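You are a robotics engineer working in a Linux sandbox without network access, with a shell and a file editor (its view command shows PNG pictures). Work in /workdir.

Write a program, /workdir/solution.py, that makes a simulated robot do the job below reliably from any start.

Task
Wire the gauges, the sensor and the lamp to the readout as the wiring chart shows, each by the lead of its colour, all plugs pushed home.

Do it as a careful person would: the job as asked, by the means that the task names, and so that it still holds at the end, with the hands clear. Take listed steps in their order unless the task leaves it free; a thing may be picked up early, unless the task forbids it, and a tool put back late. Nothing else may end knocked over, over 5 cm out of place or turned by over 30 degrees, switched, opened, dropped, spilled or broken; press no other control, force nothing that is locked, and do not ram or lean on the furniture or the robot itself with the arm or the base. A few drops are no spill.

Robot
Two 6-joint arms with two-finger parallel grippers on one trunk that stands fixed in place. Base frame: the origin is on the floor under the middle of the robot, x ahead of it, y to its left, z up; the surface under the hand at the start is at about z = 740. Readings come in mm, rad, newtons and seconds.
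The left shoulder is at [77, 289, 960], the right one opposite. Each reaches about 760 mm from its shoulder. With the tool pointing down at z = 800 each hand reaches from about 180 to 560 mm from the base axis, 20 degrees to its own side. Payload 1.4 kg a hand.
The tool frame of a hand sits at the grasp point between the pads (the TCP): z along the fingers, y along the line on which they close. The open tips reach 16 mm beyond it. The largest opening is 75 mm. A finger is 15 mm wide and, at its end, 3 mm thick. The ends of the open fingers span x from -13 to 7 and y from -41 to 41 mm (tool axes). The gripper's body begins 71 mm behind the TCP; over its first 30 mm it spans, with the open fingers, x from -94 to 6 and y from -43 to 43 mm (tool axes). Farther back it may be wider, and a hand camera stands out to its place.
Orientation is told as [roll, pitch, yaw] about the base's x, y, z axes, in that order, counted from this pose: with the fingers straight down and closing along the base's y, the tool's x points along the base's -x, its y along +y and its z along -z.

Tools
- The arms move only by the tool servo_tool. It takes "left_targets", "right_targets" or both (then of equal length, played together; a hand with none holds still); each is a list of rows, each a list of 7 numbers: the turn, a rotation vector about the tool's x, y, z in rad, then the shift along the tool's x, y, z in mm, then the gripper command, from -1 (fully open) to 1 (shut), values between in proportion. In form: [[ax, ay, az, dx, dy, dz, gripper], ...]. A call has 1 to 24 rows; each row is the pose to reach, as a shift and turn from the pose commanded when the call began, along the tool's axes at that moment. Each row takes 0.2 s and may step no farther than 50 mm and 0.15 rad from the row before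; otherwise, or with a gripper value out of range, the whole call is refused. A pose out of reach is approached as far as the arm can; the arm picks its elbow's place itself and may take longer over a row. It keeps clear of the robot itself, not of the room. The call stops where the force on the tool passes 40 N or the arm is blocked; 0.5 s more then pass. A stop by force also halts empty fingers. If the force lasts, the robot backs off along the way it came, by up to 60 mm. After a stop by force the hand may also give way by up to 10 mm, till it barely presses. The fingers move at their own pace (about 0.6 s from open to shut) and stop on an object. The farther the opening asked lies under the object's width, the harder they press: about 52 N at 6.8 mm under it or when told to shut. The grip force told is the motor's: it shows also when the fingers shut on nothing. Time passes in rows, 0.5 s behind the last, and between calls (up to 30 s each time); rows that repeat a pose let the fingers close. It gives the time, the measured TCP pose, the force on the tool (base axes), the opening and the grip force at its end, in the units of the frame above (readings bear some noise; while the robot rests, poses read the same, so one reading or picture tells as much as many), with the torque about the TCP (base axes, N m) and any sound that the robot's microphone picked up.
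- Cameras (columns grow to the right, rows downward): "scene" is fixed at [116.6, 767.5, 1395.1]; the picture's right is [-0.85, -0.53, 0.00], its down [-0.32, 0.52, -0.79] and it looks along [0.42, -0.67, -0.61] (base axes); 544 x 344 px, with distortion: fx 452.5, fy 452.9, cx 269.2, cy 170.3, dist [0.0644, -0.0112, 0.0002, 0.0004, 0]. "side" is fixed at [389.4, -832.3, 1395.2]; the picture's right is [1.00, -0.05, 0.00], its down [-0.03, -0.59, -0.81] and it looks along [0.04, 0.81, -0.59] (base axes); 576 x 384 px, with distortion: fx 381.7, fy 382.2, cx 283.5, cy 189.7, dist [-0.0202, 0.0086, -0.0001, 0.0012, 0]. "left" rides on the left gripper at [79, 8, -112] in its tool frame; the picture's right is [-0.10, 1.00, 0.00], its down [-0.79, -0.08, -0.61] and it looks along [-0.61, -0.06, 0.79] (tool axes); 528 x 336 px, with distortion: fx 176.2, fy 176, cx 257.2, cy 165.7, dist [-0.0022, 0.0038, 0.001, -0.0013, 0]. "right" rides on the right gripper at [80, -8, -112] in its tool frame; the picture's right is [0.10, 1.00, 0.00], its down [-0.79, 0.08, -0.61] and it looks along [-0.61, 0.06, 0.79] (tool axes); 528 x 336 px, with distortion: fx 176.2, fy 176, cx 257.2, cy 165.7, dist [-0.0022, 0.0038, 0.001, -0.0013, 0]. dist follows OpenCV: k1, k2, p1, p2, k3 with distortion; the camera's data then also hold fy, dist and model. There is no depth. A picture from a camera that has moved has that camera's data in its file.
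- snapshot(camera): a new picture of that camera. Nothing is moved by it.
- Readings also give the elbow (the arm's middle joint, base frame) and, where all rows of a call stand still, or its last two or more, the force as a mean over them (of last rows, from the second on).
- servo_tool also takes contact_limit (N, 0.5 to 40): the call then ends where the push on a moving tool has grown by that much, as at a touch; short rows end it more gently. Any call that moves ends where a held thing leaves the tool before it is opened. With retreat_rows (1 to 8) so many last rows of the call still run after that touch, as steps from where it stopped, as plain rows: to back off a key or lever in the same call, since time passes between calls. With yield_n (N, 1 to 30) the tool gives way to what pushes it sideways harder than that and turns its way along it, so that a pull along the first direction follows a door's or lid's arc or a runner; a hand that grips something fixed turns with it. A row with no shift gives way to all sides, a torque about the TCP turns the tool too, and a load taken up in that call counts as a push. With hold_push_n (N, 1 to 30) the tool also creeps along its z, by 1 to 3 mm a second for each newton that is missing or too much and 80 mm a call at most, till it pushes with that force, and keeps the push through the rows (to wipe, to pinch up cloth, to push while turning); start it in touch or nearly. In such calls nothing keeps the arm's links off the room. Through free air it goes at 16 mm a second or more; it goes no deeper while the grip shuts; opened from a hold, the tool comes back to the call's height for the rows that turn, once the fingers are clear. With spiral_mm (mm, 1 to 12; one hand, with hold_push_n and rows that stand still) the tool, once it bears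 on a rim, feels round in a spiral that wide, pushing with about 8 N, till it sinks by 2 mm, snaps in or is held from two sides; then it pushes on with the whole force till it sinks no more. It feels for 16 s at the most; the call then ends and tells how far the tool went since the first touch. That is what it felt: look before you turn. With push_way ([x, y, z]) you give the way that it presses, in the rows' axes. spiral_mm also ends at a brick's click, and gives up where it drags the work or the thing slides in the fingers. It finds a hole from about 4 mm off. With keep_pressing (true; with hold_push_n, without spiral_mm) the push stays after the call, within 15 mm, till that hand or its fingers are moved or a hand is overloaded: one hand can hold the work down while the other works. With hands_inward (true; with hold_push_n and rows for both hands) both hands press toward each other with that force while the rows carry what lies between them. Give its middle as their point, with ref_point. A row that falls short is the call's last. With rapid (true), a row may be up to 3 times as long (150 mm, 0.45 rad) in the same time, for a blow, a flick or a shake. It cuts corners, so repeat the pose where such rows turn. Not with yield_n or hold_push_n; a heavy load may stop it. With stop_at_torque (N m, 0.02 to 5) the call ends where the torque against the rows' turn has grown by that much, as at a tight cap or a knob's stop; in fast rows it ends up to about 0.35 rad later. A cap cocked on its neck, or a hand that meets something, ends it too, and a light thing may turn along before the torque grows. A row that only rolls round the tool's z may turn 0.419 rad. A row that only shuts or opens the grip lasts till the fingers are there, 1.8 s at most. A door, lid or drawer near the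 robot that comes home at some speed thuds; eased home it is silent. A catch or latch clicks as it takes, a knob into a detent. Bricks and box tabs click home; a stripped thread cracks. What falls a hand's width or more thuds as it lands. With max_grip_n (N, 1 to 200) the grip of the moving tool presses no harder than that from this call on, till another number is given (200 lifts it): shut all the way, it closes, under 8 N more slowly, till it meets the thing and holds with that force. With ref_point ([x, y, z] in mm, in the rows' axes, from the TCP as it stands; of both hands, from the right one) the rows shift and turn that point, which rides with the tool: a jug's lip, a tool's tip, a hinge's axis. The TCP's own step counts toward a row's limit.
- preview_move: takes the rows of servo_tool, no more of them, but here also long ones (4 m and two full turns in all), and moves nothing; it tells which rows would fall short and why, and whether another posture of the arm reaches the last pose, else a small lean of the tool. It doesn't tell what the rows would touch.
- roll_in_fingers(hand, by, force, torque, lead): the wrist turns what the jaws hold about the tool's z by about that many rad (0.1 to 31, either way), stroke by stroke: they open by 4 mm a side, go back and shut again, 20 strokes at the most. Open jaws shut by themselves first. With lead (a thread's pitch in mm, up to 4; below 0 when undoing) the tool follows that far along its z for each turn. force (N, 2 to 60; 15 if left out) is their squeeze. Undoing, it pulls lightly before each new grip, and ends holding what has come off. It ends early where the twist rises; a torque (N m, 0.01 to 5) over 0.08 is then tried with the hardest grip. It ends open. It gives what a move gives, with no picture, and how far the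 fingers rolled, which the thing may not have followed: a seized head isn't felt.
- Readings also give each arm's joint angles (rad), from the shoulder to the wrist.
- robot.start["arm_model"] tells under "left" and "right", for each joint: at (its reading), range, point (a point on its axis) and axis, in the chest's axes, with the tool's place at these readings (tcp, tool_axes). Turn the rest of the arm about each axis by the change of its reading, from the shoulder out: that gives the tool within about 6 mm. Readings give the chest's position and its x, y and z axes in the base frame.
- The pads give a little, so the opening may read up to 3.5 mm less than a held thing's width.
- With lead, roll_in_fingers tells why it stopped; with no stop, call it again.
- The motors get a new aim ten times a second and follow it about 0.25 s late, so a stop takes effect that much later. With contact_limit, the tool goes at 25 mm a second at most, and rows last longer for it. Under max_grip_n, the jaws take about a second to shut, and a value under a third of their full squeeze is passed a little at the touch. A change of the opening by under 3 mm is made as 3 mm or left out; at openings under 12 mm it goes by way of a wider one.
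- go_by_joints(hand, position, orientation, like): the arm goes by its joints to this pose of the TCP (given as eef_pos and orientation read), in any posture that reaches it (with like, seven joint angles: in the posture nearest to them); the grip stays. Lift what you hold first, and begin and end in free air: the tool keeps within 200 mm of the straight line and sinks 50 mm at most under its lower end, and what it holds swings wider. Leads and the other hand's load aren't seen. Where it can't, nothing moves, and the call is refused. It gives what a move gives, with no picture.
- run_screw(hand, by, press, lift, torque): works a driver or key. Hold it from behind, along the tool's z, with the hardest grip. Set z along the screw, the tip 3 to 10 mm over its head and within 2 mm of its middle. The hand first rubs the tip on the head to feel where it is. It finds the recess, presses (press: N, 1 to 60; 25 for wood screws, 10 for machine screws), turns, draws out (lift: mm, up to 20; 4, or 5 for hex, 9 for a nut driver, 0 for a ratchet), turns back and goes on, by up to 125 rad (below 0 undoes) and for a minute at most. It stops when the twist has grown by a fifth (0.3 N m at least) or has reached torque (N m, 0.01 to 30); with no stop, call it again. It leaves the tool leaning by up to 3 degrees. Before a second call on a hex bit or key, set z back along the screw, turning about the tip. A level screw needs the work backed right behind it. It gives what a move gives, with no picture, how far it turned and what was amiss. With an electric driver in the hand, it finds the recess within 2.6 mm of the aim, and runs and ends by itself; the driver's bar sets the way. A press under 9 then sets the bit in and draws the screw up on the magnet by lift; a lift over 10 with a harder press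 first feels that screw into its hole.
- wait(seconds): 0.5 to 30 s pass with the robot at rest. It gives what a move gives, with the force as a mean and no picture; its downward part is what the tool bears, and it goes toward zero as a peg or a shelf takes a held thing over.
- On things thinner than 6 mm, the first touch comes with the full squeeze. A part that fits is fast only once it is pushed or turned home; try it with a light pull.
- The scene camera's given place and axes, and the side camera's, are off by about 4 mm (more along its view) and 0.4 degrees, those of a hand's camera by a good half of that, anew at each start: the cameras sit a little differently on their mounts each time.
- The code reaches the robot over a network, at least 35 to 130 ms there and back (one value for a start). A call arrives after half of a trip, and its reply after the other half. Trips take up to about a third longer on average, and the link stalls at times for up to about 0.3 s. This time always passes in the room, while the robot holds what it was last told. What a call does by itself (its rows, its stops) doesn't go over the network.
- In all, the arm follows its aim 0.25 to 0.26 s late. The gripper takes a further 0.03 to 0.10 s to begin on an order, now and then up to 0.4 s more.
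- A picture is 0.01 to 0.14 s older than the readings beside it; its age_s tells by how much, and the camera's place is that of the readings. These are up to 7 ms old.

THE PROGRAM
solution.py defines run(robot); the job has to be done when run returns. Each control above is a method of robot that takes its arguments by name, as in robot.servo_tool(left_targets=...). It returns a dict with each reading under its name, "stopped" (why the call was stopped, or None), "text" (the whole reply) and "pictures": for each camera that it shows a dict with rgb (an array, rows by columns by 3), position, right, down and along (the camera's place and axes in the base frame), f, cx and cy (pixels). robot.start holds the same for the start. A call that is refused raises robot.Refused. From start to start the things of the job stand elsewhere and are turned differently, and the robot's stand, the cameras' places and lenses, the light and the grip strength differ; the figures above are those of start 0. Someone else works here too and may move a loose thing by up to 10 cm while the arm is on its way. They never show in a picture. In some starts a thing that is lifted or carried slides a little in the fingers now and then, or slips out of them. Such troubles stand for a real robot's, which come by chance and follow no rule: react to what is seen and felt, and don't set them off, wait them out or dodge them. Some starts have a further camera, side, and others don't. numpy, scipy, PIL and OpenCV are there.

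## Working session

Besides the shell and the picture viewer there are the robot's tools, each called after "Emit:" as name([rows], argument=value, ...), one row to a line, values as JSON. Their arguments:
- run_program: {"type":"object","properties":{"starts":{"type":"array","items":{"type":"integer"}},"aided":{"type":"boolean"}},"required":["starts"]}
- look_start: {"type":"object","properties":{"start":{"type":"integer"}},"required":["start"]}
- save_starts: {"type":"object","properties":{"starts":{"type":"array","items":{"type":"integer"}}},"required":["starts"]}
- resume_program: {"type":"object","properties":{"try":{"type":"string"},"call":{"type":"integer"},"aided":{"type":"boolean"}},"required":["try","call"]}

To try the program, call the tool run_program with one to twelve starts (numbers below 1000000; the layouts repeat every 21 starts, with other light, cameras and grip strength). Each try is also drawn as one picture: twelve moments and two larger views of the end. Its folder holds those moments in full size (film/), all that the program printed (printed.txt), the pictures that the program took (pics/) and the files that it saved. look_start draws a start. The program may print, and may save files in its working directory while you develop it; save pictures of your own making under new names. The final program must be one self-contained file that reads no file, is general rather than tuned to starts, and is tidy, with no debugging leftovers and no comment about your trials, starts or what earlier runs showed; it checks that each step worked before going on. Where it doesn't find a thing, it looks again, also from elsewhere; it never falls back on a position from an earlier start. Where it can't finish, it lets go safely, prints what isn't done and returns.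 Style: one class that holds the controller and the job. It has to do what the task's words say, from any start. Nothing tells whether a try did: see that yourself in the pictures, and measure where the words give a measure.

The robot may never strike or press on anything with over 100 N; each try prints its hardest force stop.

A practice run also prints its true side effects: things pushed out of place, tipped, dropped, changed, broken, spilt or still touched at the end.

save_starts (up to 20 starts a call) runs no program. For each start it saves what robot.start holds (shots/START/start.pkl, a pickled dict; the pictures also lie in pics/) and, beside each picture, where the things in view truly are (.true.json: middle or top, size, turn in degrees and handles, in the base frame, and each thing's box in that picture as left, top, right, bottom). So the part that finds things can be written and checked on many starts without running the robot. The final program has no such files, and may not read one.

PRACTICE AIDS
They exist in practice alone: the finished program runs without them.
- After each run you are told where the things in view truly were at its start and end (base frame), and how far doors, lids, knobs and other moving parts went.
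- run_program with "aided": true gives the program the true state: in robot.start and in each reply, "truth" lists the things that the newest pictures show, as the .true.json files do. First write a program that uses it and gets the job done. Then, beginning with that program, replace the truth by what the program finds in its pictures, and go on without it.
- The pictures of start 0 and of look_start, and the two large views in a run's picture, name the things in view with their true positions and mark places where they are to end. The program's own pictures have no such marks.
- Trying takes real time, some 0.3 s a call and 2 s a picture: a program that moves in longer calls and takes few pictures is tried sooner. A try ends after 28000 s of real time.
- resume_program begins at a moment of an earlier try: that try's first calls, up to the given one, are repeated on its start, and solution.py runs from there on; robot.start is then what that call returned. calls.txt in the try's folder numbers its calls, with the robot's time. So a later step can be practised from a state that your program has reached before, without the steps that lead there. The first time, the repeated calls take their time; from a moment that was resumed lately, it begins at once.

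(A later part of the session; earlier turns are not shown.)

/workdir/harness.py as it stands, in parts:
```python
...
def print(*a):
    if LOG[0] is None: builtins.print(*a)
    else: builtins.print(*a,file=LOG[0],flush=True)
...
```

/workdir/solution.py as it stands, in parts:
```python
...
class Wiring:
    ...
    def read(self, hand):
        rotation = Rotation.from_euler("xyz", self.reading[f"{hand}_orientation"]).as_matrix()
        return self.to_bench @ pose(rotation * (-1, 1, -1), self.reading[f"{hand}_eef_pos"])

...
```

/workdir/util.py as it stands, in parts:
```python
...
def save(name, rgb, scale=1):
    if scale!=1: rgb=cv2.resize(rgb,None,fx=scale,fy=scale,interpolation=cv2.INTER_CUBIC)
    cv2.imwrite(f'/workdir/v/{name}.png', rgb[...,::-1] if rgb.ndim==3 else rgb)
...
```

Emit:
run_program(starts=[196,197,198,199,200,201,202,203,204,205,206,207])

```text
start 196: the program ran to its end; ended at 1113 s after 807 calls; force stops 0; side effects: none; picture: runs/057_start196/film.png
truly, at the start (base frame, mm): yellow lead middle [359.0, 313.0, 744.0]; yellow plug middle [370.0, 198.0, 748.0], turned 62.0 degrees; yellow plug middle [295.0, 225.0, 748.0], turned 102.0 degrees; red lead middle [438.0, 428.0, 743.0]; red plug middle [497.0, 331.0, 748.0], turned 89.0 degrees; red plug middle [418.0, 316.0, 748.0], turned 120.0 degrees; blue lead middle [486.0, -487.0, 743.0]; blue plug middle [511.0, -377.0, 748.0], turned 105.0 degrees; blue plug middle [432.0, -387.0, 748.0], turned 103.0 degrees; black lead middle [587.0, -451.0, 743.0]; black plug middle [627.0, -347.0, 748.0], turned 86.0 degrees; black plug middle [547.0, -347.0, 748.0], turned 82.0 degrees; orange lead middle [353.0, -345.0, 743.0]; orange plug middle [373.0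, -236.0, 748.0], turned 103.0 degrees; orange plug middle [295.0, -251.0, 748.0], turned 103.0 degrees
truly, at the end (base frame, mm): yellow lead middle [432.0, 66.0, 796.0]; yellow plug middle [382.0, 20.0, 795.0], turned 80.0 degrees; yellow plug middle [502.0, 185.0, 774.0], turned 85.0 degrees; red lead middle [430.0, -30.0, 785.0]; red plug middle [382.0, -20.0, 795.0], turned 65.0 degrees; red plug middle [502.0, 50.0, 774.0], turned -100.0 degrees; blue lead middle [383.0, -36.0, 824.0]; blue plug middle [382.0, 60.0, 795.0], turned -25.0 degrees; blue plug middle [502.0, -75.0, 774.0], turned -133.0 degrees; black lead middle [397.0, -77.0, 794.0]; black plug middle [382.0, -60.0, 797.0], turned 95.0 degrees; black plug middle [500.0, -169.0, 774.0], turned 15.0 degrees; orange lead middle [430.0, -141.0, 793.0]; orange plug middle [382.0, -100.0, 797.0], turned 90.0 degrees; orange plug middle [500.0, -254.0, 775.0], turned 174.0 degrees
Trying again: the red plug sits badly in the fingers.
All plugs are home.

start 197: the program ran to its end; ended at 1249 s after 878 calls; force stops 1, the hardest at 40 N; side effects: none; picture: runs/057_start197/film.png
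truly, at the start (base frame, mm): yellow lead middle [386.0, 317.0, 743.0]; yellow plug middle [382.0, 204.0, 748.0], turned 64.0 degrees; yellow plug middle [308.0, 235.0, 748.0], turned 82.0 degrees; red lead middle [613.0, 402.0, 743.0]; red plug middle [652.0, 296.0, 748.0], turned 85.0 degrees; red plug middle [572.0, 297.0, 748.0], turned 104.0 degrees; blue lead middle [423.0, -477.0, 743.0]; blue plug middle [494.0, -388.0, 748.0], turned 80.0 degrees; blue plug middle [417.0, -363.0, 748.0], turned 77.0 degrees; black lead middle [598.0, -444.0, 743.0]; black plug middle [687.0, -377.0, 748.0], turned 57.0 degrees; black plug middle [619.0, -335.0, 748.0], turned 51.0 degrees; orange lead middle [304.0, -315.0, 743.0]; orange plug middle [364.0, -221.0, 748.0], turned 81.0 degrees; orange plug middle [285.0, -206.0, 748.0], turned 82.0 degrees
truly, at the end (base frame, mm): yellow lead middle [421.0, 69.0, 780.0]; yellow plug middle [382.0, 20.0, 795.0], turned 76.0 degrees; yellow plug middle [502.0, 185.0, 774.0], turned 101.0 degrees; red lead middle [428.0, -33.0, 778.0]; red plug middle [382.0, -20.0, 795.0], turned 60.0 degrees; red plug middle [502.0, 50.0, 774.0], turned -97.0 degrees; blue lead middle [394.0, -31.0, 840.0]; blue plug middle [382.0, 60.0, 795.0], turned -21.0 degrees; blue plug middle [502.0, -75.0, 774.0], turned -108.0 degrees; black lead middle [401.0, -77.0, 802.0]; black plug middle [382.0, -60.0, 797.0], turned 96.0 degrees; black plug middle [499.0, -169.0, 774.0], turned -148.0 degrees; orange lead middle [425.0, -143.0, 781.0]; orange plug middle [382.0, -100.0, 797.0], turned 90.0 degrees; orange plug middle [500.0, -255.0, 774.0], turned 104.0 degrees
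Trying again: the fingers missed the black plug.
Trying again: the fingers missed the black plug.
All plugs are home.

start 198: the program ran to its end; ended at 1938 s after 1426 calls; force stops 5, the hardest at 40 N; side effects: none; picture: runs/057_start198/film.png
truly, at the start (base frame, mm): yellow lead middle [350.0, 318.0, 745.0]; yellow plug middle [319.0, 215.0, 748.0], turned 24.0 degrees; yellow plug middle [252.0, 257.0, 748.0], turned 80.0 degrees; red lead middle [415.0, 390.0, 743.0]; red plug middle [444.0, 280.0, 748.0], turned 71.0 degrees; red plug middle [364.0, 288.0, 748.0], turned 96.0 degrees; blue lead middle [408.0, -394.0, 743.0]; blue plug middle [454.0, -290.0, 748.0], turned 93.0 degrees; blue plug middle [375.0, -285.0, 748.0], turned 153.0 degrees; black lead middle [604.0, -305.0, 743.0]; black plug middle [684.0, -228.0, 748.0], turned 63.0 degrees; black plug middle [612.0, -194.0, 748.0], turned 58.0 degrees; orange lead middle [352.0, -308.0, 743.0]; orange plug middle [373.0, -193.0, 748.0], turned 57.0 degrees; orange plug middle [310.0, -241.0, 748.0], turned -158.0 degrees; wiring chart middle [719.0, 160.0, 903.0], turned -100.0 degrees
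truly, at the end (base frame, mm): yellow lead middle [362.0, 122.0, 801.0]; yellow plug middle [332.0, 70.0, 795.0], turned -9.0 degrees; yellow plug middle [452.0, 235.0, 774.0], turned -103.0 degrees; red lead middle [377.0, 20.0, 779.0]; red plug middle [332.0, 30.0, 795.0], turned 62.0 degrees; red plug middle [452.0, 100.0, 774.0], turned -96.0 degrees; blue lead middle [336.0, 15.0, 829.0]; blue plug middle [332.0, 110.0, 795.0], turned -15.0 degrees; blue plug middle [452.0, -25.0, 774.0], turned -101.0 degrees; black lead middle [342.0, -38.0, 801.0]; black plug middle [332.0, -10.0, 797.0], turned 105.0 degrees; black plug middle [449.0, -119.0, 774.0], turned 105.0 degrees; orange lead middle [395.0, -96.0, 790.0]; orange plug middle [332.0, -51.0, 797.0], turned 100.0 degrees; orange plug middle [450.0, -205.0, 774.0], turned 62.0 degrees
Trying again: the yellow plug sits badly in the fingers.
Trying again: the yellow plug did not go home.
Trying again: the yellow plug sits badly in the fingers.
The black plug at TRIG is not home.
The black plug at TRIG is not home.
All plugs are home.

start 199: the program ran to its end; ended at 989 s after 676 calls; force stops 0; side effects: none; picture: runs/057_start199/film.png
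truly, at the start (base frame, mm): yellow lead middle [295.0, 254.0, 743.0]; yellow plug middle [391.0, 193.0, 748.0], turned 124.0 degrees; yellow plug middle [327.0, 145.0, 748.0], turned 139.0 degrees; red lead middle [475.0, 346.0, 743.0]; red plug middle [562.0, 273.0, 748.0], turned 115.0 degrees; red plug middle [492.0, 234.0, 748.0], turned 135.0 degrees; blue lead middle [476.0, -522.0, 743.0]; blue plug middle [488.0, -409.0, 748.0], turned 112.0 degrees; blue plug middle [410.0, -429.0, 748.0], turned 128.0 degrees; black lead middle [678.0, -502.0, 743.0]; black plug middle [674.0, -391.0, 748.0], turned 111.0 degrees; black plug middle [601.0, -422.0, 748.0], turned 105.0 degrees; orange lead middle [363.0, -371.0, 743.0]; orange plug middle [395.0, -262.0, 748.0], turned 96.0 degrees; orange plug middle [315.0, -274.0, 748.0], turned 101.0 degrees
truly, at the end (base frame, mm): yellow lead middle [426.0, 18.0, 783.0]; yellow plug middle [382.0, -29.0, 795.0], turned 71.0 degrees; yellow plug middle [502.0, 135.0, 774.0], turned 62.0 degrees; red lead middle [421.0, -85.0, 787.0]; red plug middle [382.0, -70.0, 795.0], turned 60.0 degrees; red plug middle [502.0, 0.0, 774.0], turned -111.0 degrees; blue lead middle [415.0, -89.0, 825.0]; blue plug middle [382.0, 10.0, 795.0], turned -115.0 degrees; blue plug middle [502.0, -125.0, 774.0], turned -151.0 degrees; black lead middle [394.0, -125.0, 797.0]; black plug middle [382.0, -110.0, 797.0], turned 90.0 degrees; black plug middle [500.0, -219.0, 774.0], turned 143.0 degrees; orange lead middle [446.0, -195.0, 803.0]; orange plug middle [382.0, -150.0, 797.0], turned 85.0 degrees; orange plug middle [500.0, -305.0, 774.0], turned 146.0 degrees
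All plugs are home.

start 200: the program ran to its end; ended at 1066 s after 784 calls; force stops 0; side effects: none; picture: runs/057_start200/film.png
truly, at the start (base frame, mm): yellow lead middle [395.0, 325.0, 743.0]; yellow plug middle [394.0, 211.0, 748.0], turned 66.0 degrees; yellow plug middle [319.0, 240.0, 748.0], turned 83.0 degrees; red lead middle [545.0, 430.0, 743.0]; red plug middle [587.0, 324.0, 748.0], turned 86.0 degrees; red plug middle [507.0, 323.0, 748.0], turned 106.0 degrees; blue lead middle [396.0, -424.0, 743.0]; blue plug middle [434.0, -316.0, 748.0], turned 99.0 degrees; blue plug middle [354.0, -318.0, 748.0], turned 103.0 degrees; black lead middle [543.0, -479.0, 743.0]; black plug middle [582.0, -374.0, 748.0], turned 89.0 degrees; black plug middle [502.0, -375.0, 748.0], turned 83.0 degrees; orange lead middle [299.0, -313.0, 743.0]; orange plug middle [371.0, -226.0, 748.0], turned 60.0 degrees; orange plug middle [294.0, -204.0, 748.0], turned 76.0 degrees
truly, at the end (base frame, mm): yellow lead middle [371.0, 69.0, 781.0]; yellow plug middle [332.0, 20.0, 795.0], turned 70.0 degrees; yellow plug middle [452.0, 185.0, 774.0], turned -114.0 degrees; red lead middle [376.0, -32.0, 781.0]; red plug middle [332.0, -20.0, 795.0], turned 66.0 degrees; red plug middle [452.0, 50.0, 774.0], turned -102.0 degrees; blue lead middle [335.0, -36.0, 831.0]; blue plug middle [332.0, 60.0, 795.0], turned -34.0 degrees; blue plug middle [452.0, -75.0, 774.0], turned -125.0 degrees; black lead middle [346.0, -76.0, 796.0]; black plug middle [332.0, -61.0, 797.0], turned 100.0 degrees; black plug middle [450.0, -170.0, 774.0], turned 161.0 degrees; orange lead middle [381.0, -141.0, 794.0]; orange plug middle [332.0, -101.0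, 798.0], turned 95.0 degrees; orange plug middle [449.0, -254.0, 775.0], turned -177.0 degrees
Trying again: the red plug sits badly in the fingers.
All plugs are home.

start 201: the program ran to its end; ended at 1048 s after 734 calls; force stops 0; side effects: none; picture: runs/057_start201/film.png
truly, at the start (base frame, mm): yellow lead middle [451.0, 397.0, 743.0]; yellow plug middle [434.0, 284.0, 748.0], turned 57.0 degrees; yellow plug middle [364.0, 323.0, 748.0], turned 75.0 degrees; red lead middle [580.0, 548.0, 743.0]; red plug middle [550.0, 438.0, 748.0], turned 50.0 degrees; red plug middle [485.0, 485.0, 748.0], turned 69.0 degrees; blue lead middle [463.0, -386.0, 743.0]; blue plug middle [501.0, -279.0, 748.0], turned 99.0 degrees; blue plug middle [421.0, -281.0, 748.0], turned 96.0 degrees; black lead middle [632.0, -384.0, 743.0]; black plug middle [641.0, -273.0, 748.0], turned 105.0 degrees; black plug middle [564.0, -296.0, 748.0], turned 99.0 degrees; orange lead middle [413.0, -259.0, 743.0]; orange plug middle [463.0, -160.0, 748.0], turned 87.0 degrees; orange plug middle [384.0, -152.0, 748.0], turned 87.0 degrees; end mill pack middle [342.0, -830.0, 758.0], turned -86.0 degrees
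truly, at the end (base frame, mm): yellow lead middle [432.0, 188.0, 793.0]; yellow plug middle [382.0, 120.0, 795.0], turned -90.0 degrees; yellow plug middle [502.0, 285.0, 774.0], turned 90.0 degrees; red lead middle [429.0, 69.0, 784.0]; red plug middle [382.0, 80.0, 795.0], turned 86.0 degrees; red plug middle [502.0, 150.0, 774.0], turned -114.0 degrees; blue lead middle [386.0, 63.0, 828.0]; blue plug middle [382.0, 160.0, 795.0], turned -11.0 degrees; blue plug middle [502.0, 25.0, 774.0], turned -134.0 degrees; black lead middle [403.0, 22.0, 808.0]; black plug middle [383.0, 38.0, 798.0], turned 110.0 degrees; black plug middle [500.0, -69.0, 774.0], turned 9.0 degrees; orange lead middle [430.0, -41.0, 793.0]; orange plug middle [382.0, 0.0, 797.0], turned 105.0 degrees; orange plug middle [500.0, -155.0, 774.0], turned -97.0 degrees
Trying again: there is no room round the yellow plug.
All plugs are home.

start 202: the program ran to its end; ended at 1030 s after 707 calls; force stops 0; side effects: none; picture: runs/057_start202/film.png
truly, at the start (base frame, mm): yellow lead middle [393.0, 276.0, 744.0]; yellow plug middle [429.0, 165.0, 748.0], turned 86.0 degrees; yellow plug middle [350.0, 176.0, 748.0], turned 115.0 degrees; red lead middle [467.0, 376.0, 743.0]; red plug middle [528.0, 280.0, 748.0], turned 91.0 degrees; red plug middle [450.0, 264.0, 748.0], turned 119.0 degrees; blue lead middle [454.0, -475.0, 743.0]; blue plug middle [482.0, -365.0, 748.0], turned 104.0 degrees; blue plug middle [402.0, -374.0, 748.0], turned 102.0 degrees; black lead middle [550.0, -526.0, 743.0]; black plug middle [609.0, -432.0, 748.0], turned 77.0 degrees; black plug middle [531.0, -417.0, 748.0], turned 71.0 degrees; orange lead middle [469.0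, -332.0, 743.0]; orange plug middle [470.0, -221.0, 748.0], turned 113.0 degrees; orange plug middle [395.0, -249.0, 748.0], turned 113.0 degrees
truly, at the end (base frame, mm): yellow lead middle [478.0, 16.0, 793.0]; yellow plug middle [432.0, -30.0, 795.0], turned 75.0 degrees; yellow plug middle [552.0, 135.0, 774.0], turned 75.0 degrees; red lead middle [473.0, -84.0, 785.0]; red plug middle [432.0, -70.0, 795.0], turned 61.0 degrees; red plug middle [552.0, 0.0, 774.0], turned -118.0 degrees; blue lead middle [440.0, -92.0, 829.0]; blue plug middle [432.0, 10.0, 795.0], turned -30.0 degrees; blue plug middle [552.0, -125.0, 774.0], turned -90.0 degrees; black lead middle [446.0, -125.0, 798.0]; black plug middle [432.0, -111.0, 797.0], turned 90.0 degrees; black plug middle [550.0, -219.0, 774.0], turned -83.0 degrees; orange lead middle [481.0, -190.0, 793.0]; orange plug middle [432.0, -150.0, 797.0], turned 85.0 degrees; orange plug middle [550.0, -305.0, 774.0], turned 92.0 degrees
Trying again: the red plug sits badly in the fingers.
Trying again: the blue plug sits badly in the fingers.
All plugs are home.

start 203: the program ran to its end; ended at 942 s after 668 calls; force stops 0; side effects: none; picture: runs/057_start203/film.png
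truly, at the start (base frame, mm): yellow lead middle [386.0, 413.0, 743.0]; yellow plug middle [430.0, 308.0, 748.0], turned 88.0 degrees; yellow plug middle [350.0, 306.0, 748.0], turned 106.0 degrees; red lead middle [580.0, 486.0, 743.0]; red plug middle [605.0, 376.0, 748.0], turned 78.0 degrees; red plug middle [526.0, 387.0, 748.0], turned 97.0 degrees; blue lead middle [395.0, -366.0, 745.0]; blue plug middle [427.0, -256.0, 749.0], turned -86.0 degrees; blue plug middle [347.0, -264.0, 748.0], turned -82.0 degrees; black lead middle [516.0, -420.0, 743.0]; black plug middle [559.0, -312.0, 748.0], turned 79.0 degrees; black plug middle [481.0, -321.0, 748.0], turned 46.0 degrees; orange lead middle [411.0, -282.0, 743.0]; orange plug middle [479.0, -196.0, 748.0], turned 68.0 degrees; orange plug middle [403.0, -171.0, 748.0], turned 46.0 degrees
truly, at the end (base frame, mm): yellow lead middle [421.0, 119.0, 780.0]; yellow plug middle [382.0, 70.0, 795.0], turned 85.0 degrees; yellow plug middle [502.0, 235.0, 774.0], turned 72.0 degrees; red lead middle [427.0, 16.0, 781.0]; red plug middle [382.0, 30.0, 795.0], turned 79.0 degrees; red plug middle [502.0, 100.0, 774.0], turned 108.0 degrees; blue lead middle [395.0, 16.0, 840.0]; blue plug middle [382.0, 110.0, 795.0], turned -15.0 degrees; blue plug middle [502.0, -25.0, 774.0], turned 147.0 degrees; black lead middle [400.0, -29.0, 806.0]; black plug middle [382.0, -11.0, 797.0], turned 105.0 degrees; black plug middle [500.0, -120.0, 774.0], turned 88.0 degrees; orange lead middle [433.0, -90.0, 794.0]; orange plug middle [382.0, -50.0, 797.0], turned 100.0 degrees; orange plug middle [500.0, -205.0, 774.0], turned 149.0 degrees
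All plugs are home.

start 204: the program ran to its end; ended at 967 s after 651 calls; force stops 0; side effects: none; picture: runs/057_start204/film.png
truly, at the start (base frame, mm): yellow lead middle [349.0, 294.0, 743.0]; yellow plug middle [417.0, 203.0, 748.0], turned 103.0 degrees; yellow plug middle [341.0, 180.0, 748.0], turned 121.0 degrees; red lead middle [645.0, 389.0, 743.0]; red plug middle [682.0, 281.0, 748.0], turned 84.0 degrees; red plug middle [602.0, 283.0, 748.0], turned 104.0 degrees; blue lead middle [535.0, -486.0, 743.0]; blue plug middle [552.0, -374.0, 748.0], turned 110.0 degrees; blue plug middle [473.0, -391.0, 748.0], turned 107.0 degrees; black lead middle [738.0, -408.0, 743.0]; black plug middle [724.0, -297.0, 748.0], turned 117.0 degrees; black plug middle [653.0, -336.0, 748.0], turned 111.0 degrees; orange lead middle [344.0, -309.0, 743.0]; orange plug middle [427.0, -234.0, 748.0], turned 65.0 degrees; orange plug middle [355.0, -198.0, 748.0], turned 65.0 degrees
truly, at the end (base frame, mm): yellow lead middle [472.0, 69.0, 781.0]; yellow plug middle [432.0, 20.0, 795.0], turned 81.0 degrees; yellow plug middle [552.0, 185.0, 774.0], turned -108.0 degrees; red lead middle [472.0, -31.0, 786.0]; red plug middle [432.0, -20.0, 795.0], turned 61.0 degrees; red plug middle [552.0, 50.0, 774.0], turned -110.0 degrees; blue lead middle [438.0, -40.0, 829.0]; blue plug middle [432.0, 60.0, 795.0], turned -25.0 degrees; blue plug middle [552.0, -75.0, 774.0], turned -112.0 degrees; black lead middle [445.0, -76.0, 795.0]; black plug middle [432.0, -60.0, 797.0], turned 95.0 degrees; black plug middle [550.0, -170.0, 774.0], turned 92.0 degrees; orange lead middle [480.0, -141.0, 793.0]; orange plug middle [432.0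, -100.0, 797.0], turned 90.0 degrees; orange plug middle [550.0, -255.0, 774.0], turned 141.0 degrees
All plugs are home.

start 205: the program ran to its end; ended at 1383 s after 987 calls; force stops 0; side effects: none; picture: runs/057_start205/film.png
truly, at the start (base frame, mm): yellow lead middle [466.0, 271.0, 743.0]; yellow plug middle [474.0, 157.0, 748.0], turned 70.0 degrees; yellow plug middle [398.0, 180.0, 748.0], turned 88.0 degrees; red lead middle [611.0, 462.0, 743.0]; red plug middle [608.0, 348.0, 748.0], turned 63.0 degrees; red plug middle [534.0, 378.0, 748.0], turned 83.0 degrees; blue lead middle [505.0, -447.0, 743.0]; blue plug middle [560.0, -347.0, 748.0], turned -91.0 degrees; blue plug middle [480.0, -336.0, 748.0], turned 70.0 degrees; black lead middle [559.0, -545.0, 744.0]; black plug middle [609.0, -439.0, 748.0], turned -76.0 degrees; black plug middle [514.0, -444.0, 749.0], turned -90.0 degrees; orange lead middle [475.0, -279.0, 743.0]; orange plug middle [512.0, -168.0, 748.0], turned 63.0 degrees; orange plug middle [443.0, -209.0, 748.0], turned -152.0 degrees; rod blank carton middle [148.0, 816.0, 1122.0], turned 0.0 degrees
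truly, at the end (base frame, mm): yellow lead middle [472.0, 70.0, 780.0]; yellow plug middle [432.0, 20.0, 795.0], turned 80.0 degrees; yellow plug middle [552.0, 185.0, 774.0], turned 84.0 degrees; red lead middle [488.0, 27.0, 813.0]; red plug middle [432.0, -20.0, 795.0], turned -114.0 degrees; red plug middle [552.0, 50.0, 774.0], turned 91.0 degrees; blue lead middle [432.0, -34.0, 824.0]; blue plug middle [432.0, 60.0, 795.0], turned -26.0 degrees; blue plug middle [552.0, -75.0, 774.0], turned 172.0 degrees; black lead middle [481.0, -70.0, 789.0]; black plug middle [432.0, -61.0, 797.0], turned 95.0 degrees; black plug middle [550.0, -170.0, 774.0], turned 49.0 degrees; orange lead middle [499.0, -143.0, 800.0]; orange plug middle [432.0, -100.0, 797.0], turned 90.0 degrees; orange plug middle [550.0, -255.0, 774.0], turned -62.0 degrees
Trying again: there is no room round the red plug.
Trying again: there is no room round the red plug.
Trying again: there is no room round the orange plug.
All plugs are home.

start 206: the program ran to its end; ended at 1037 s after 708 calls; force stops 0; side effects: none; picture: runs/057_start206/film.png
truly, at the start (base frame, mm): yellow lead middle [388.0, 409.0, 743.0]; yellow plug middle [419.0, 299.0, 748.0], turned 82.0 degrees; yellow plug middle [339.0, 306.0, 748.0], turned 100.0 degrees; red lead middle [659.0, 508.0, 743.0]; red plug middle [630.0, 398.0, 748.0], turned 50.0 degrees; red plug middle [565.0, 444.0, 748.0], turned 70.0 degrees; blue lead middle [419.0, -319.0, 743.0]; blue plug middle [425.0, -206.0, 748.0], turned 115.0 degrees; blue plug middle [349.0, -230.0, 748.0], turned 113.0 degrees; black lead middle [719.0, -253.0, 743.0]; black plug middle [748.0, -145.0, 748.0], turned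 94.0 degrees; black plug middle [669.0, -154.0, 748.0], turned 88.0 degrees; orange lead middle [420.0, -194.0, 743.0]; orange plug middle [450.0, -86.0, 748.0], turned 98.0 degrees; orange plug middle [370.0, -94.0, 748.0], turned 98.0 degrees
truly, at the end (base frame, mm): yellow lead middle [424.0, 169.0, 781.0]; yellow plug middle [382.0, 120.0, 795.0], turned 96.0 degrees; yellow plug middle [502.0, 285.0, 774.0], turned -99.0 degrees; red lead middle [423.0, 65.0, 784.0]; red plug middle [382.0, 80.0, 795.0], turned 60.0 degrees; red plug middle [502.0, 150.0, 774.0], turned 106.0 degrees; blue lead middle [398.0, 66.0, 841.0]; blue plug middle [382.0, 160.0, 796.0], turned -10.0 degrees; blue plug middle [502.0, 25.0, 774.0], turned -134.0 degrees; black lead middle [396.0, 25.0, 799.0]; black plug middle [382.0, 40.0, 797.0], turned 110.0 degrees; black plug middle [500.0, -69.0, 774.0], turned 96.0 degrees; orange lead middle [431.0, -40.0, 793.0]; orange plug middle [382.0, 0.0, 797.0], turned 100.0 degrees; orange plug middle [500.0, -155.0, 774.0], turned -92.0 degrees
Trying again: the right hand cannot reach its goal.
All plugs are home.

start 207: the program ran to its end; ended at 983 s after 665 calls; force stops 0; side effects: none; picture: runs/057_start207/film.png
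truly, at the start (base frame, mm): yellow lead middle [382.0, 359.0, 743.0]; yellow plug middle [412.0, 249.0, 748.0], turned 81.0 degrees; yellow plug middle [332.0, 257.0, 748.0], turned 99.0 degrees; red lead middle [536.0, 511.0, 743.0]; red plug middle [581.0, 407.0, 748.0], turned 88.0 degrees; red plug middle [501.0, 403.0, 748.0], turned 107.0 degrees; blue lead middle [442.0, -366.0, 743.0]; blue plug middle [488.0, -262.0, 748.0], turned 94.0 degrees; blue plug middle [408.0, -257.0, 748.0], turned 80.0 degrees; black lead middle [624.0, -310.0, 743.0]; black plug middle [717.0, -249.0, 748.0], turned 53.0 degrees; black plug middle [652.0, -203.0, 748.0], turned 47.0 degrees; orange lead middle [403.0, -197.0, 743.0]; orange plug middle [477.0, -105.0, 748.0], turned 100.0 degrees; orange plug middle [397.0, -107.0, 748.0], turned 158.0 degrees
truly, at the end (base frame, mm): yellow lead middle [421.0, 169.0, 780.0]; yellow plug middle [382.0, 120.0, 795.0], turned 90.0 degrees; yellow plug middle [502.0, 285.0, 774.0], turned -71.0 degrees; red lead middle [422.0, 65.0, 784.0]; red plug middle [382.0, 80.0, 795.0], turned 60.0 degrees; red plug middle [502.0, 150.0, 774.0], turned 174.0 degrees; blue lead middle [399.0, 68.0, 844.0]; blue plug middle [382.0, 160.0, 795.0], turned -5.0 degrees; blue plug middle [502.0, 25.0, 774.0], turned -95.0 degrees; black lead middle [397.0, 24.0, 799.0]; black plug middle [382.0, 39.0, 797.0], turned 110.0 degrees; black plug middle [500.0, -70.0, 774.0], turned 83.0 degrees; orange lead middle [443.0, -42.0, 795.0]; orange plug middle [382.0, 0.0, 797.0], turned 105.0 degrees; orange plug middle [500.0, -155.0, 774.0], turned 70.0 degrees
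All plugs are home.
```

View /workdir/runs/057_start198/film.png

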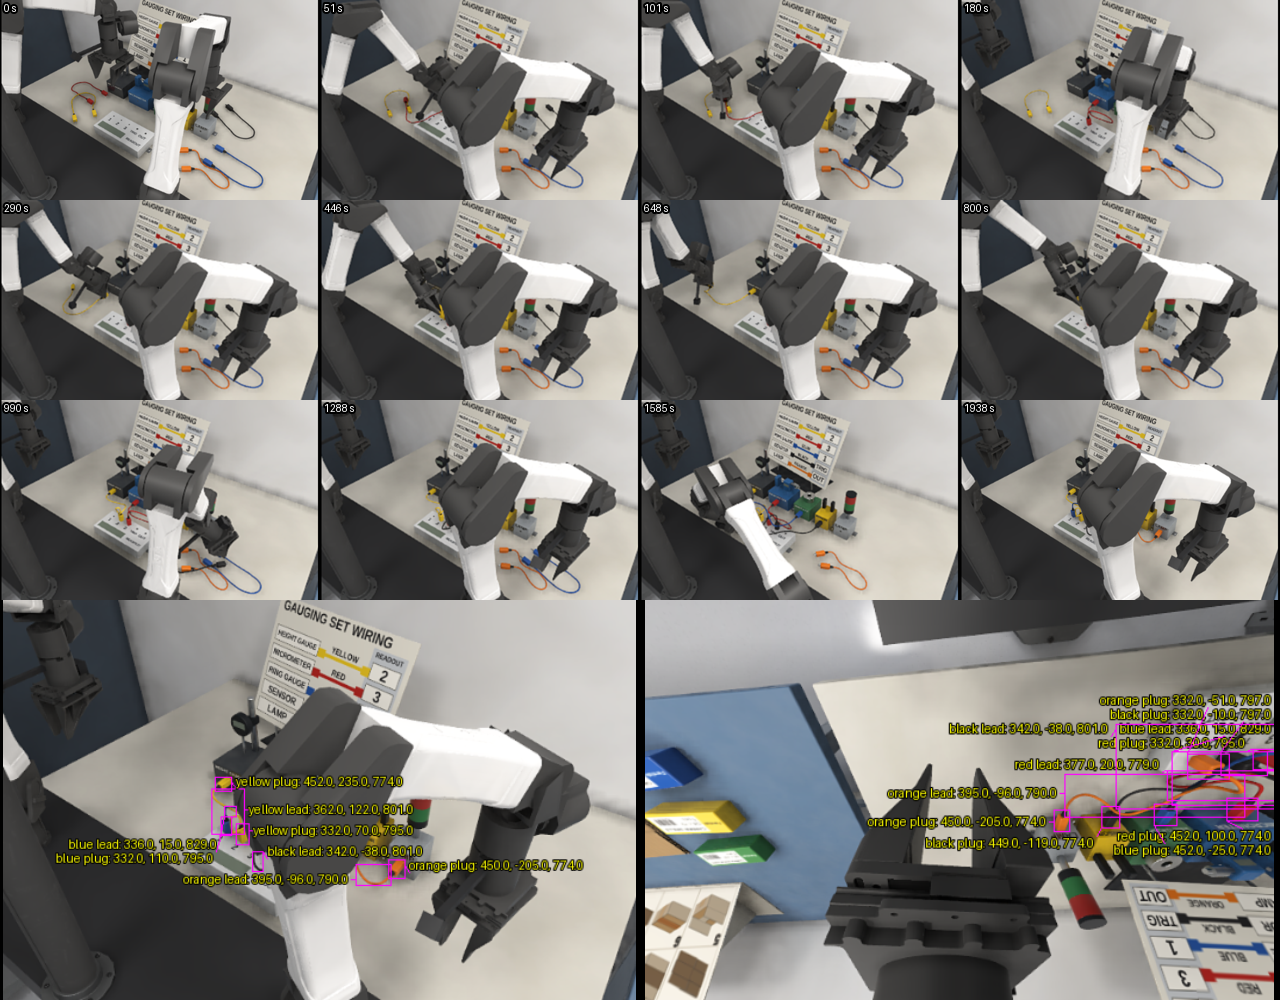

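```bash
cd /workdir; cmp solution.py runs/057_start207/solution.py && echo same; for s in 197 198; do echo == $s; grep -v -E "(wait|snapshot|servo_tool)$" runs/057_start$s/calls.txt | head -20; done; cat pl.py; cat sh3.py; for s in 198 201 206; do ls runs/057_start$s/pics/*.png | tail -6; done
```

```text
same
== 197
== 198
import sys,glob,json,numpy as np,pickle
def pics(run):
    d=glob.glob(f'runs/{run}*')[0]
    O=pickle.load(open('O.pkl','rb'))[int(d.split('start')[-1])%21]
    S=[(int(l.split()[0]),float(l.split()[1])) for l in open(d+'/calls.txt') if 'snapshot' in l]
    F=[f for f in sorted(glob.glob(d+'/pics/*.json'),key=lambda f:int(f.split('/')[-1].split('_')[0])) if '/000_' not in f and 'true' not in f]
    for f,(c,t) in zip(F,S):
        j=json.load(open(f)); p=np.array(j['position']); a=np.array(j['along'])
        yield f,int(f.split('/')[-1].split('_')[0]),c,t,p+137*a-(*O[:2],740),O
if __name__=='__main__':
    t0,t1=map(float,sys.argv[2:4])
    print('; '.join('%d%s c%d t%.0f (%.0f,%.0f,%.0f)'%(n,f.split('_')[-1][0],c,t,*tcp) for f,n,c,t,tcp,O in pics(sys.argv[1]) if t0<=t<=t1))
import sys, cv2, numpy as np, util, glob
from PIL import Image
k=float(sys.argv[1]); ims=[]
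for a in sys.argv[2:]:
    run,n,x0,x1,y0,y1=a.split(',')
    f=glob.glob(f'runs/{run}*/pics/{int(n):03d}_*.png')[0]
    im=np.array(Image.open(f).convert('RGB')).astype(np.float32)[::-1,::-1][int(y0):int(y1),int(x0):int(x1)]
    im=cv2.resize((255*(im/255)**.75).astype(np.uint8),None,fx=k,fy=k,interpolation=cv2.INTER_CUBIC)
    ims.append(util.lab(im,run[-3:]+' '+n))
util.save('a',util.grid(ims,max(1,min(len(ims),1600//ims[0].shape[1]))))
runs/057_start198/pics/969_right.png
runs/057_start198/pics/985_left.png
runs/057_start198/pics/988_left.png
runs/057_start198/pics/991_left.png
runs/057_start198/pics/995_right.png
runs/057_start198/pics/998_right.png
runs/057_start201/pics/775_left.png
runs/057_start201/pics/778_left.png
runs/057_start201/pics/781_left.png
runs/057_start201/pics/785_right.png
runs/057_start201/pics/788_right.png
runs/057_start201/pics/791_right.png
runs/057_start206/pics/748_left.png
runs/057_start206/pics/751_left.png
runs/057_start206/pics/754_left.png
runs/057_start206/pics/758_right.png
runs/057_start206/pics/761_right.png
runs/057_start206/pics/764_right.png
```

```bash
cd /workdir; python3 - <<'E'
import glob,cv2,numpy as np
from PIL import Image
rows=[]
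for s in (198,201,206):
    F=sorted(glob.glob(f'runs/057_start{s}/pics/*.png'),key=lambda f:int(f.split('/')[-1].split('_')[0]))[-6:]
    row=[]
    for f,(x0,x1) in ((F[2],(268,528)),(F[5],(0,260))):
        im=np.array(Image.open(f).convert('RGB'))[::-1,::-1][90:260,x0:x1]
        im=cv2.resize((255*(im/255)**.8).astype(np.uint8),None,fx=3,fy=3,interpolation=cv2.INTER_CUBIC)
        cv2.putText(im,f'{s} {f.split("/")[-1]}',(5,20),0,.7,(255,0,255),2); row.append(im)
    rows.append(np.hstack(row))
Image.fromarray(np.vstack(rows)).save('v/end057.png')
E
grep -n -i -E "\b(try|tries|trial|start [0-9]|run [0-9]|debug|open\(|pickle)" solution.py | head -20; grep -c "" solution.py; grep -n "^class \|^import\|^from" solution.py
```

```text
124:    """A step did not work out; the job may try it again, knowing of these plugs on the table."""
1206:            try:
1953:        try:
2031:            try:
2043:                print(f"Trying again: {trouble}.")
2071
10:from contextlib import suppress
11:from dataclasses import dataclass, replace
12:from itertools import islice, product
14:import cv2
15:import numpy as np
16:from scipy.spatial.transform import Rotation
123:class Trouble(Exception):
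318:class Chain:
388:class View:
1018:class Wiring:
```

View /workdir/v/end057.png

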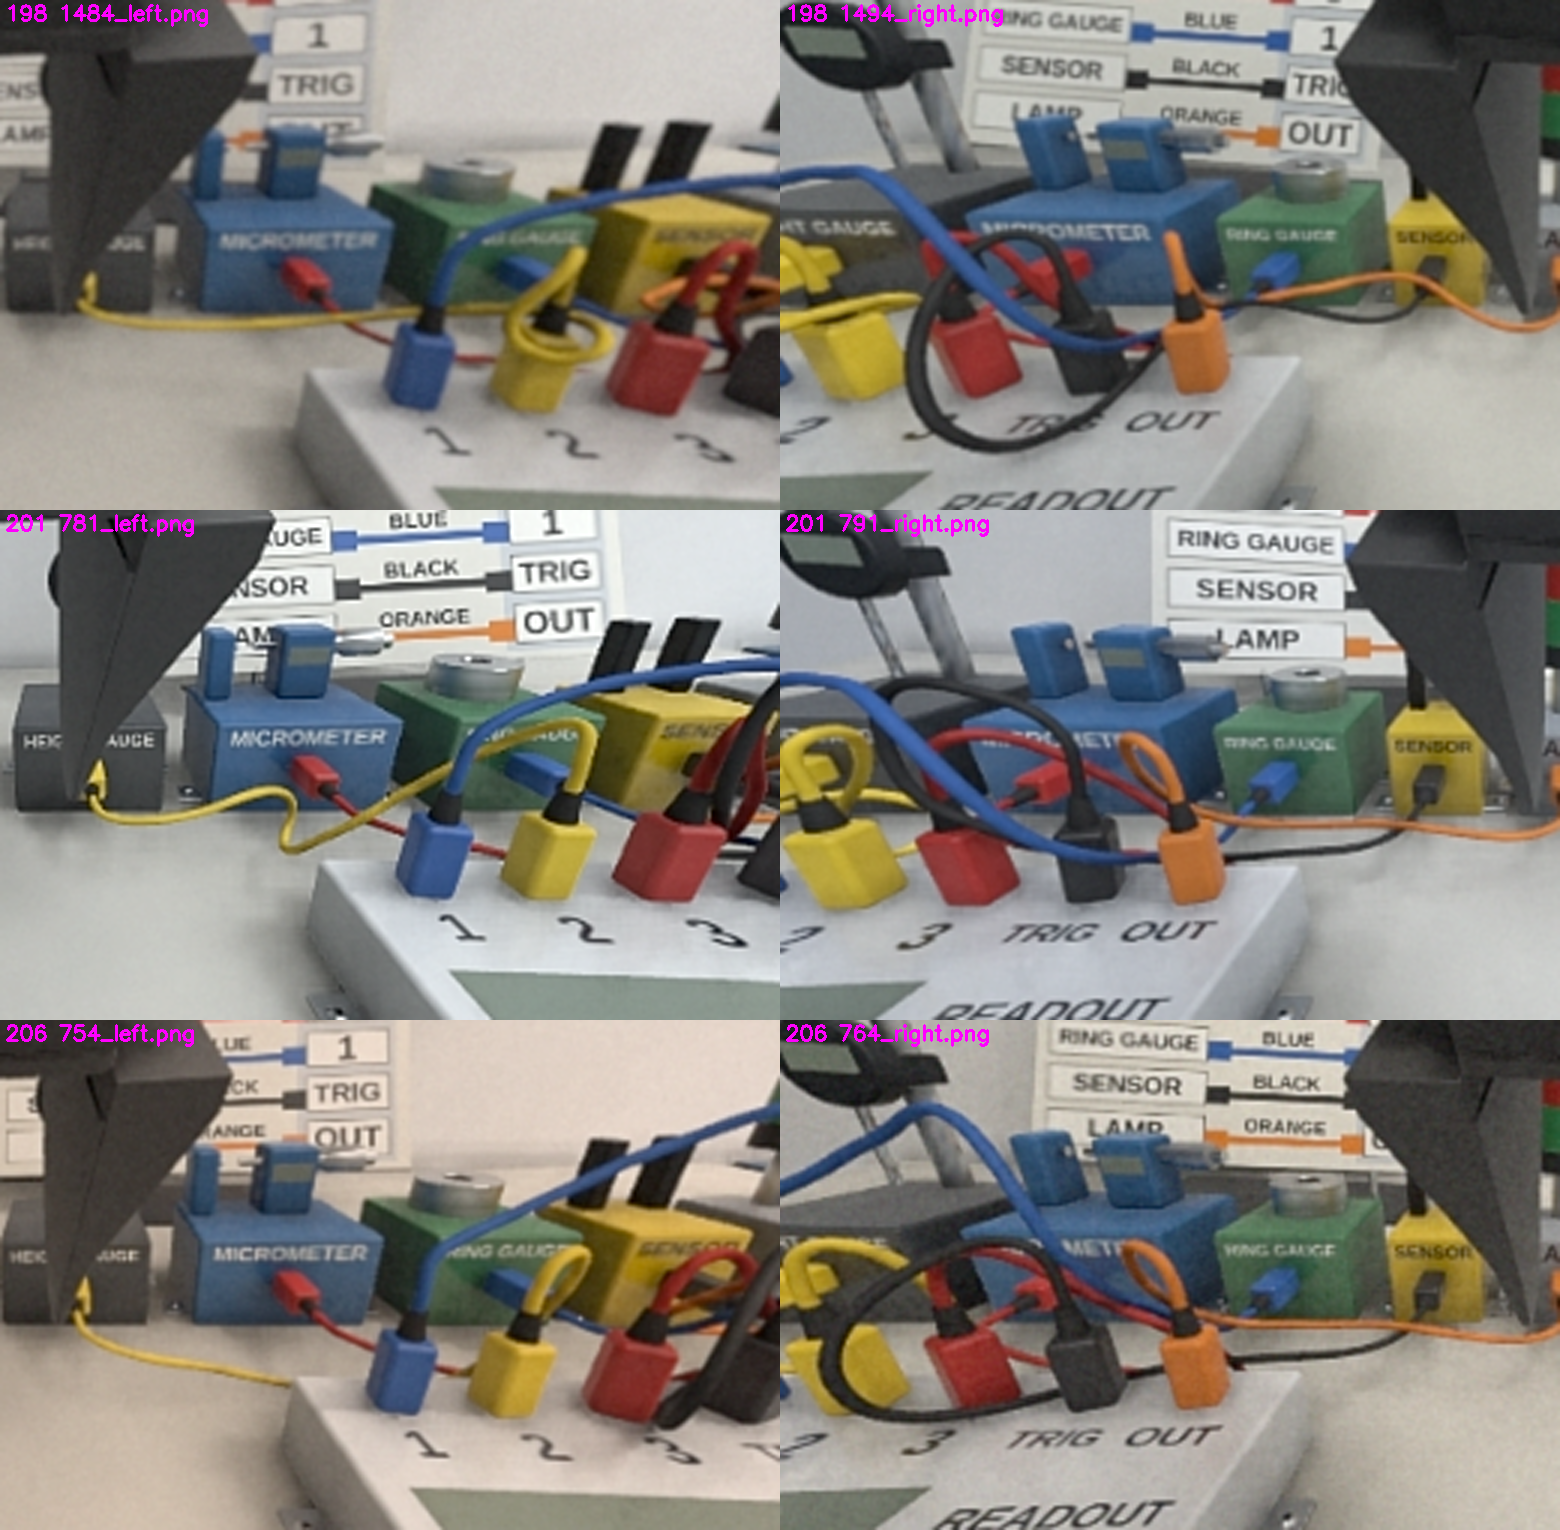

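```bash
cd /workdir && python3 -c "import ast;ast.parse(open('solution.py').read());print('parses')" && ls -l --time-style=full-iso solution.py && wc -l solution.py && grep -nE "open\(|pickle|truth|\.json|imwrite|imread|np\.(load|save)" solution.py; grep -nE "^(class|def|import|from) " solution.py
```

```text
parses
-rw-r--r-- 1 agent agent 102808 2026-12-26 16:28:26.190662798 +0000 solution.py
2071 solution.py
10:from contextlib import suppress
11:from dataclasses import dataclass, replace
12:from itertools import islice, product
14:import cv2
15:import numpy as np
16:from scipy.spatial.transform import Rotation
123:class Trouble(Exception):
133:def pose(rotation=np.eye(3), position=(0, 0, 0)):
139:def shift(x, y=None, z=None):
143:def turn(vector):
147:def screw(twist):
152:def twist_of(frame):
156:def inverse(frame):
160:def carry(frame, points):
164:def unit(vectors):
168:def nearest_rotation(matrix):
173:def tool_pose(position, heading=0.0, tilt=0.0):
179:def lying_plug(x, y, heading):
183:def heading_of(frame):
187:def unrolled(plug):
192:def roll_of(plug):
197:def bearing(way):
201:def wrap(degrees):
205:def sizes(millimetres, degrees):
210:def nudge(frame, twist):
215:def difference(frame, other):
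220:def between(start, end, millimetres, radians):
227:def apart(frame, other):
231:def pin_angle(held):
236:def opening_for(way):
241:def pin_tip(colour):
245:def squared(held):
250:def box_limits(boxes, floor=0):
256:def box_distance(points, low, high):
262:def hidden(points, eye, low, high):
270:def box_outline(centre, half, rounding, eye, spacing):
297:def hand_spheres(opening):
310:def hand_hulls(opening):
318:class Chain:
388:class View:
451:def sample(image, pixels, outside=None, method=cv2.INTER_LINEAR):
462:def ramp(values, low, high):
466:def likeness(rgb, colour):
478:def image_normals(view, points, ways):
484:def find_edges(view, points, ways, reach):
501:def edge_evidence(view, points, ways, weights, frames, blur):
510:def fit_step(view, frame, points, found, normals, weights, scale, prior):
527:def spread(millimetres, degrees):
532:def bench_edges(view):
561:def socket_frame(name):
566:def find_socket(view, name, reach):
588:def fit_bench(view, pivot, doubt, frame):
615:def register(view, pivot, doubt):
644:def locate_bench(views):
670:def on_table(points, margin):
676:def off_housings(points):
680:def on_plane(view, pixels, height):
685:def table_map(view, height, step, middle=None, size=None):
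699:def map_places(points):
704:def at_places(chart, points):
708:def long_marks(marks, length):
714:def plug_outline(view, plug):
724:def match_plug(view, tint, plugs, reach, step):
740:def tail_evidence(view, tint, dark, plug):
758:def find_plugs(view, colour, middle=None, size=None):
787:def find_propped(view, colour, plug):
801:def fit_plug(view, colour, plug, doubt, reach=3):
819:def plug_guesses(view, plug, unsure):
834:def richness(rgb, colour):
842:def shows_socket(view, name, seated):
851:def seated_share(view, name, colour):
857:def gap_scores(view, name, colour):
874:def stands_proud(views, name, colour):
880:def cable_by_socket(view, name):
900:def held_edges(plug, up):
923:def find_held(view, colour, held):
958:def find_cable(view, colour, spot):
969:def marked_places(marks):
973:def bend_of(plug, marks):
980:def cable_spots(marks):
994:def find_mounting(view):
1018:class Wiring:
2070:def run(robot):
```

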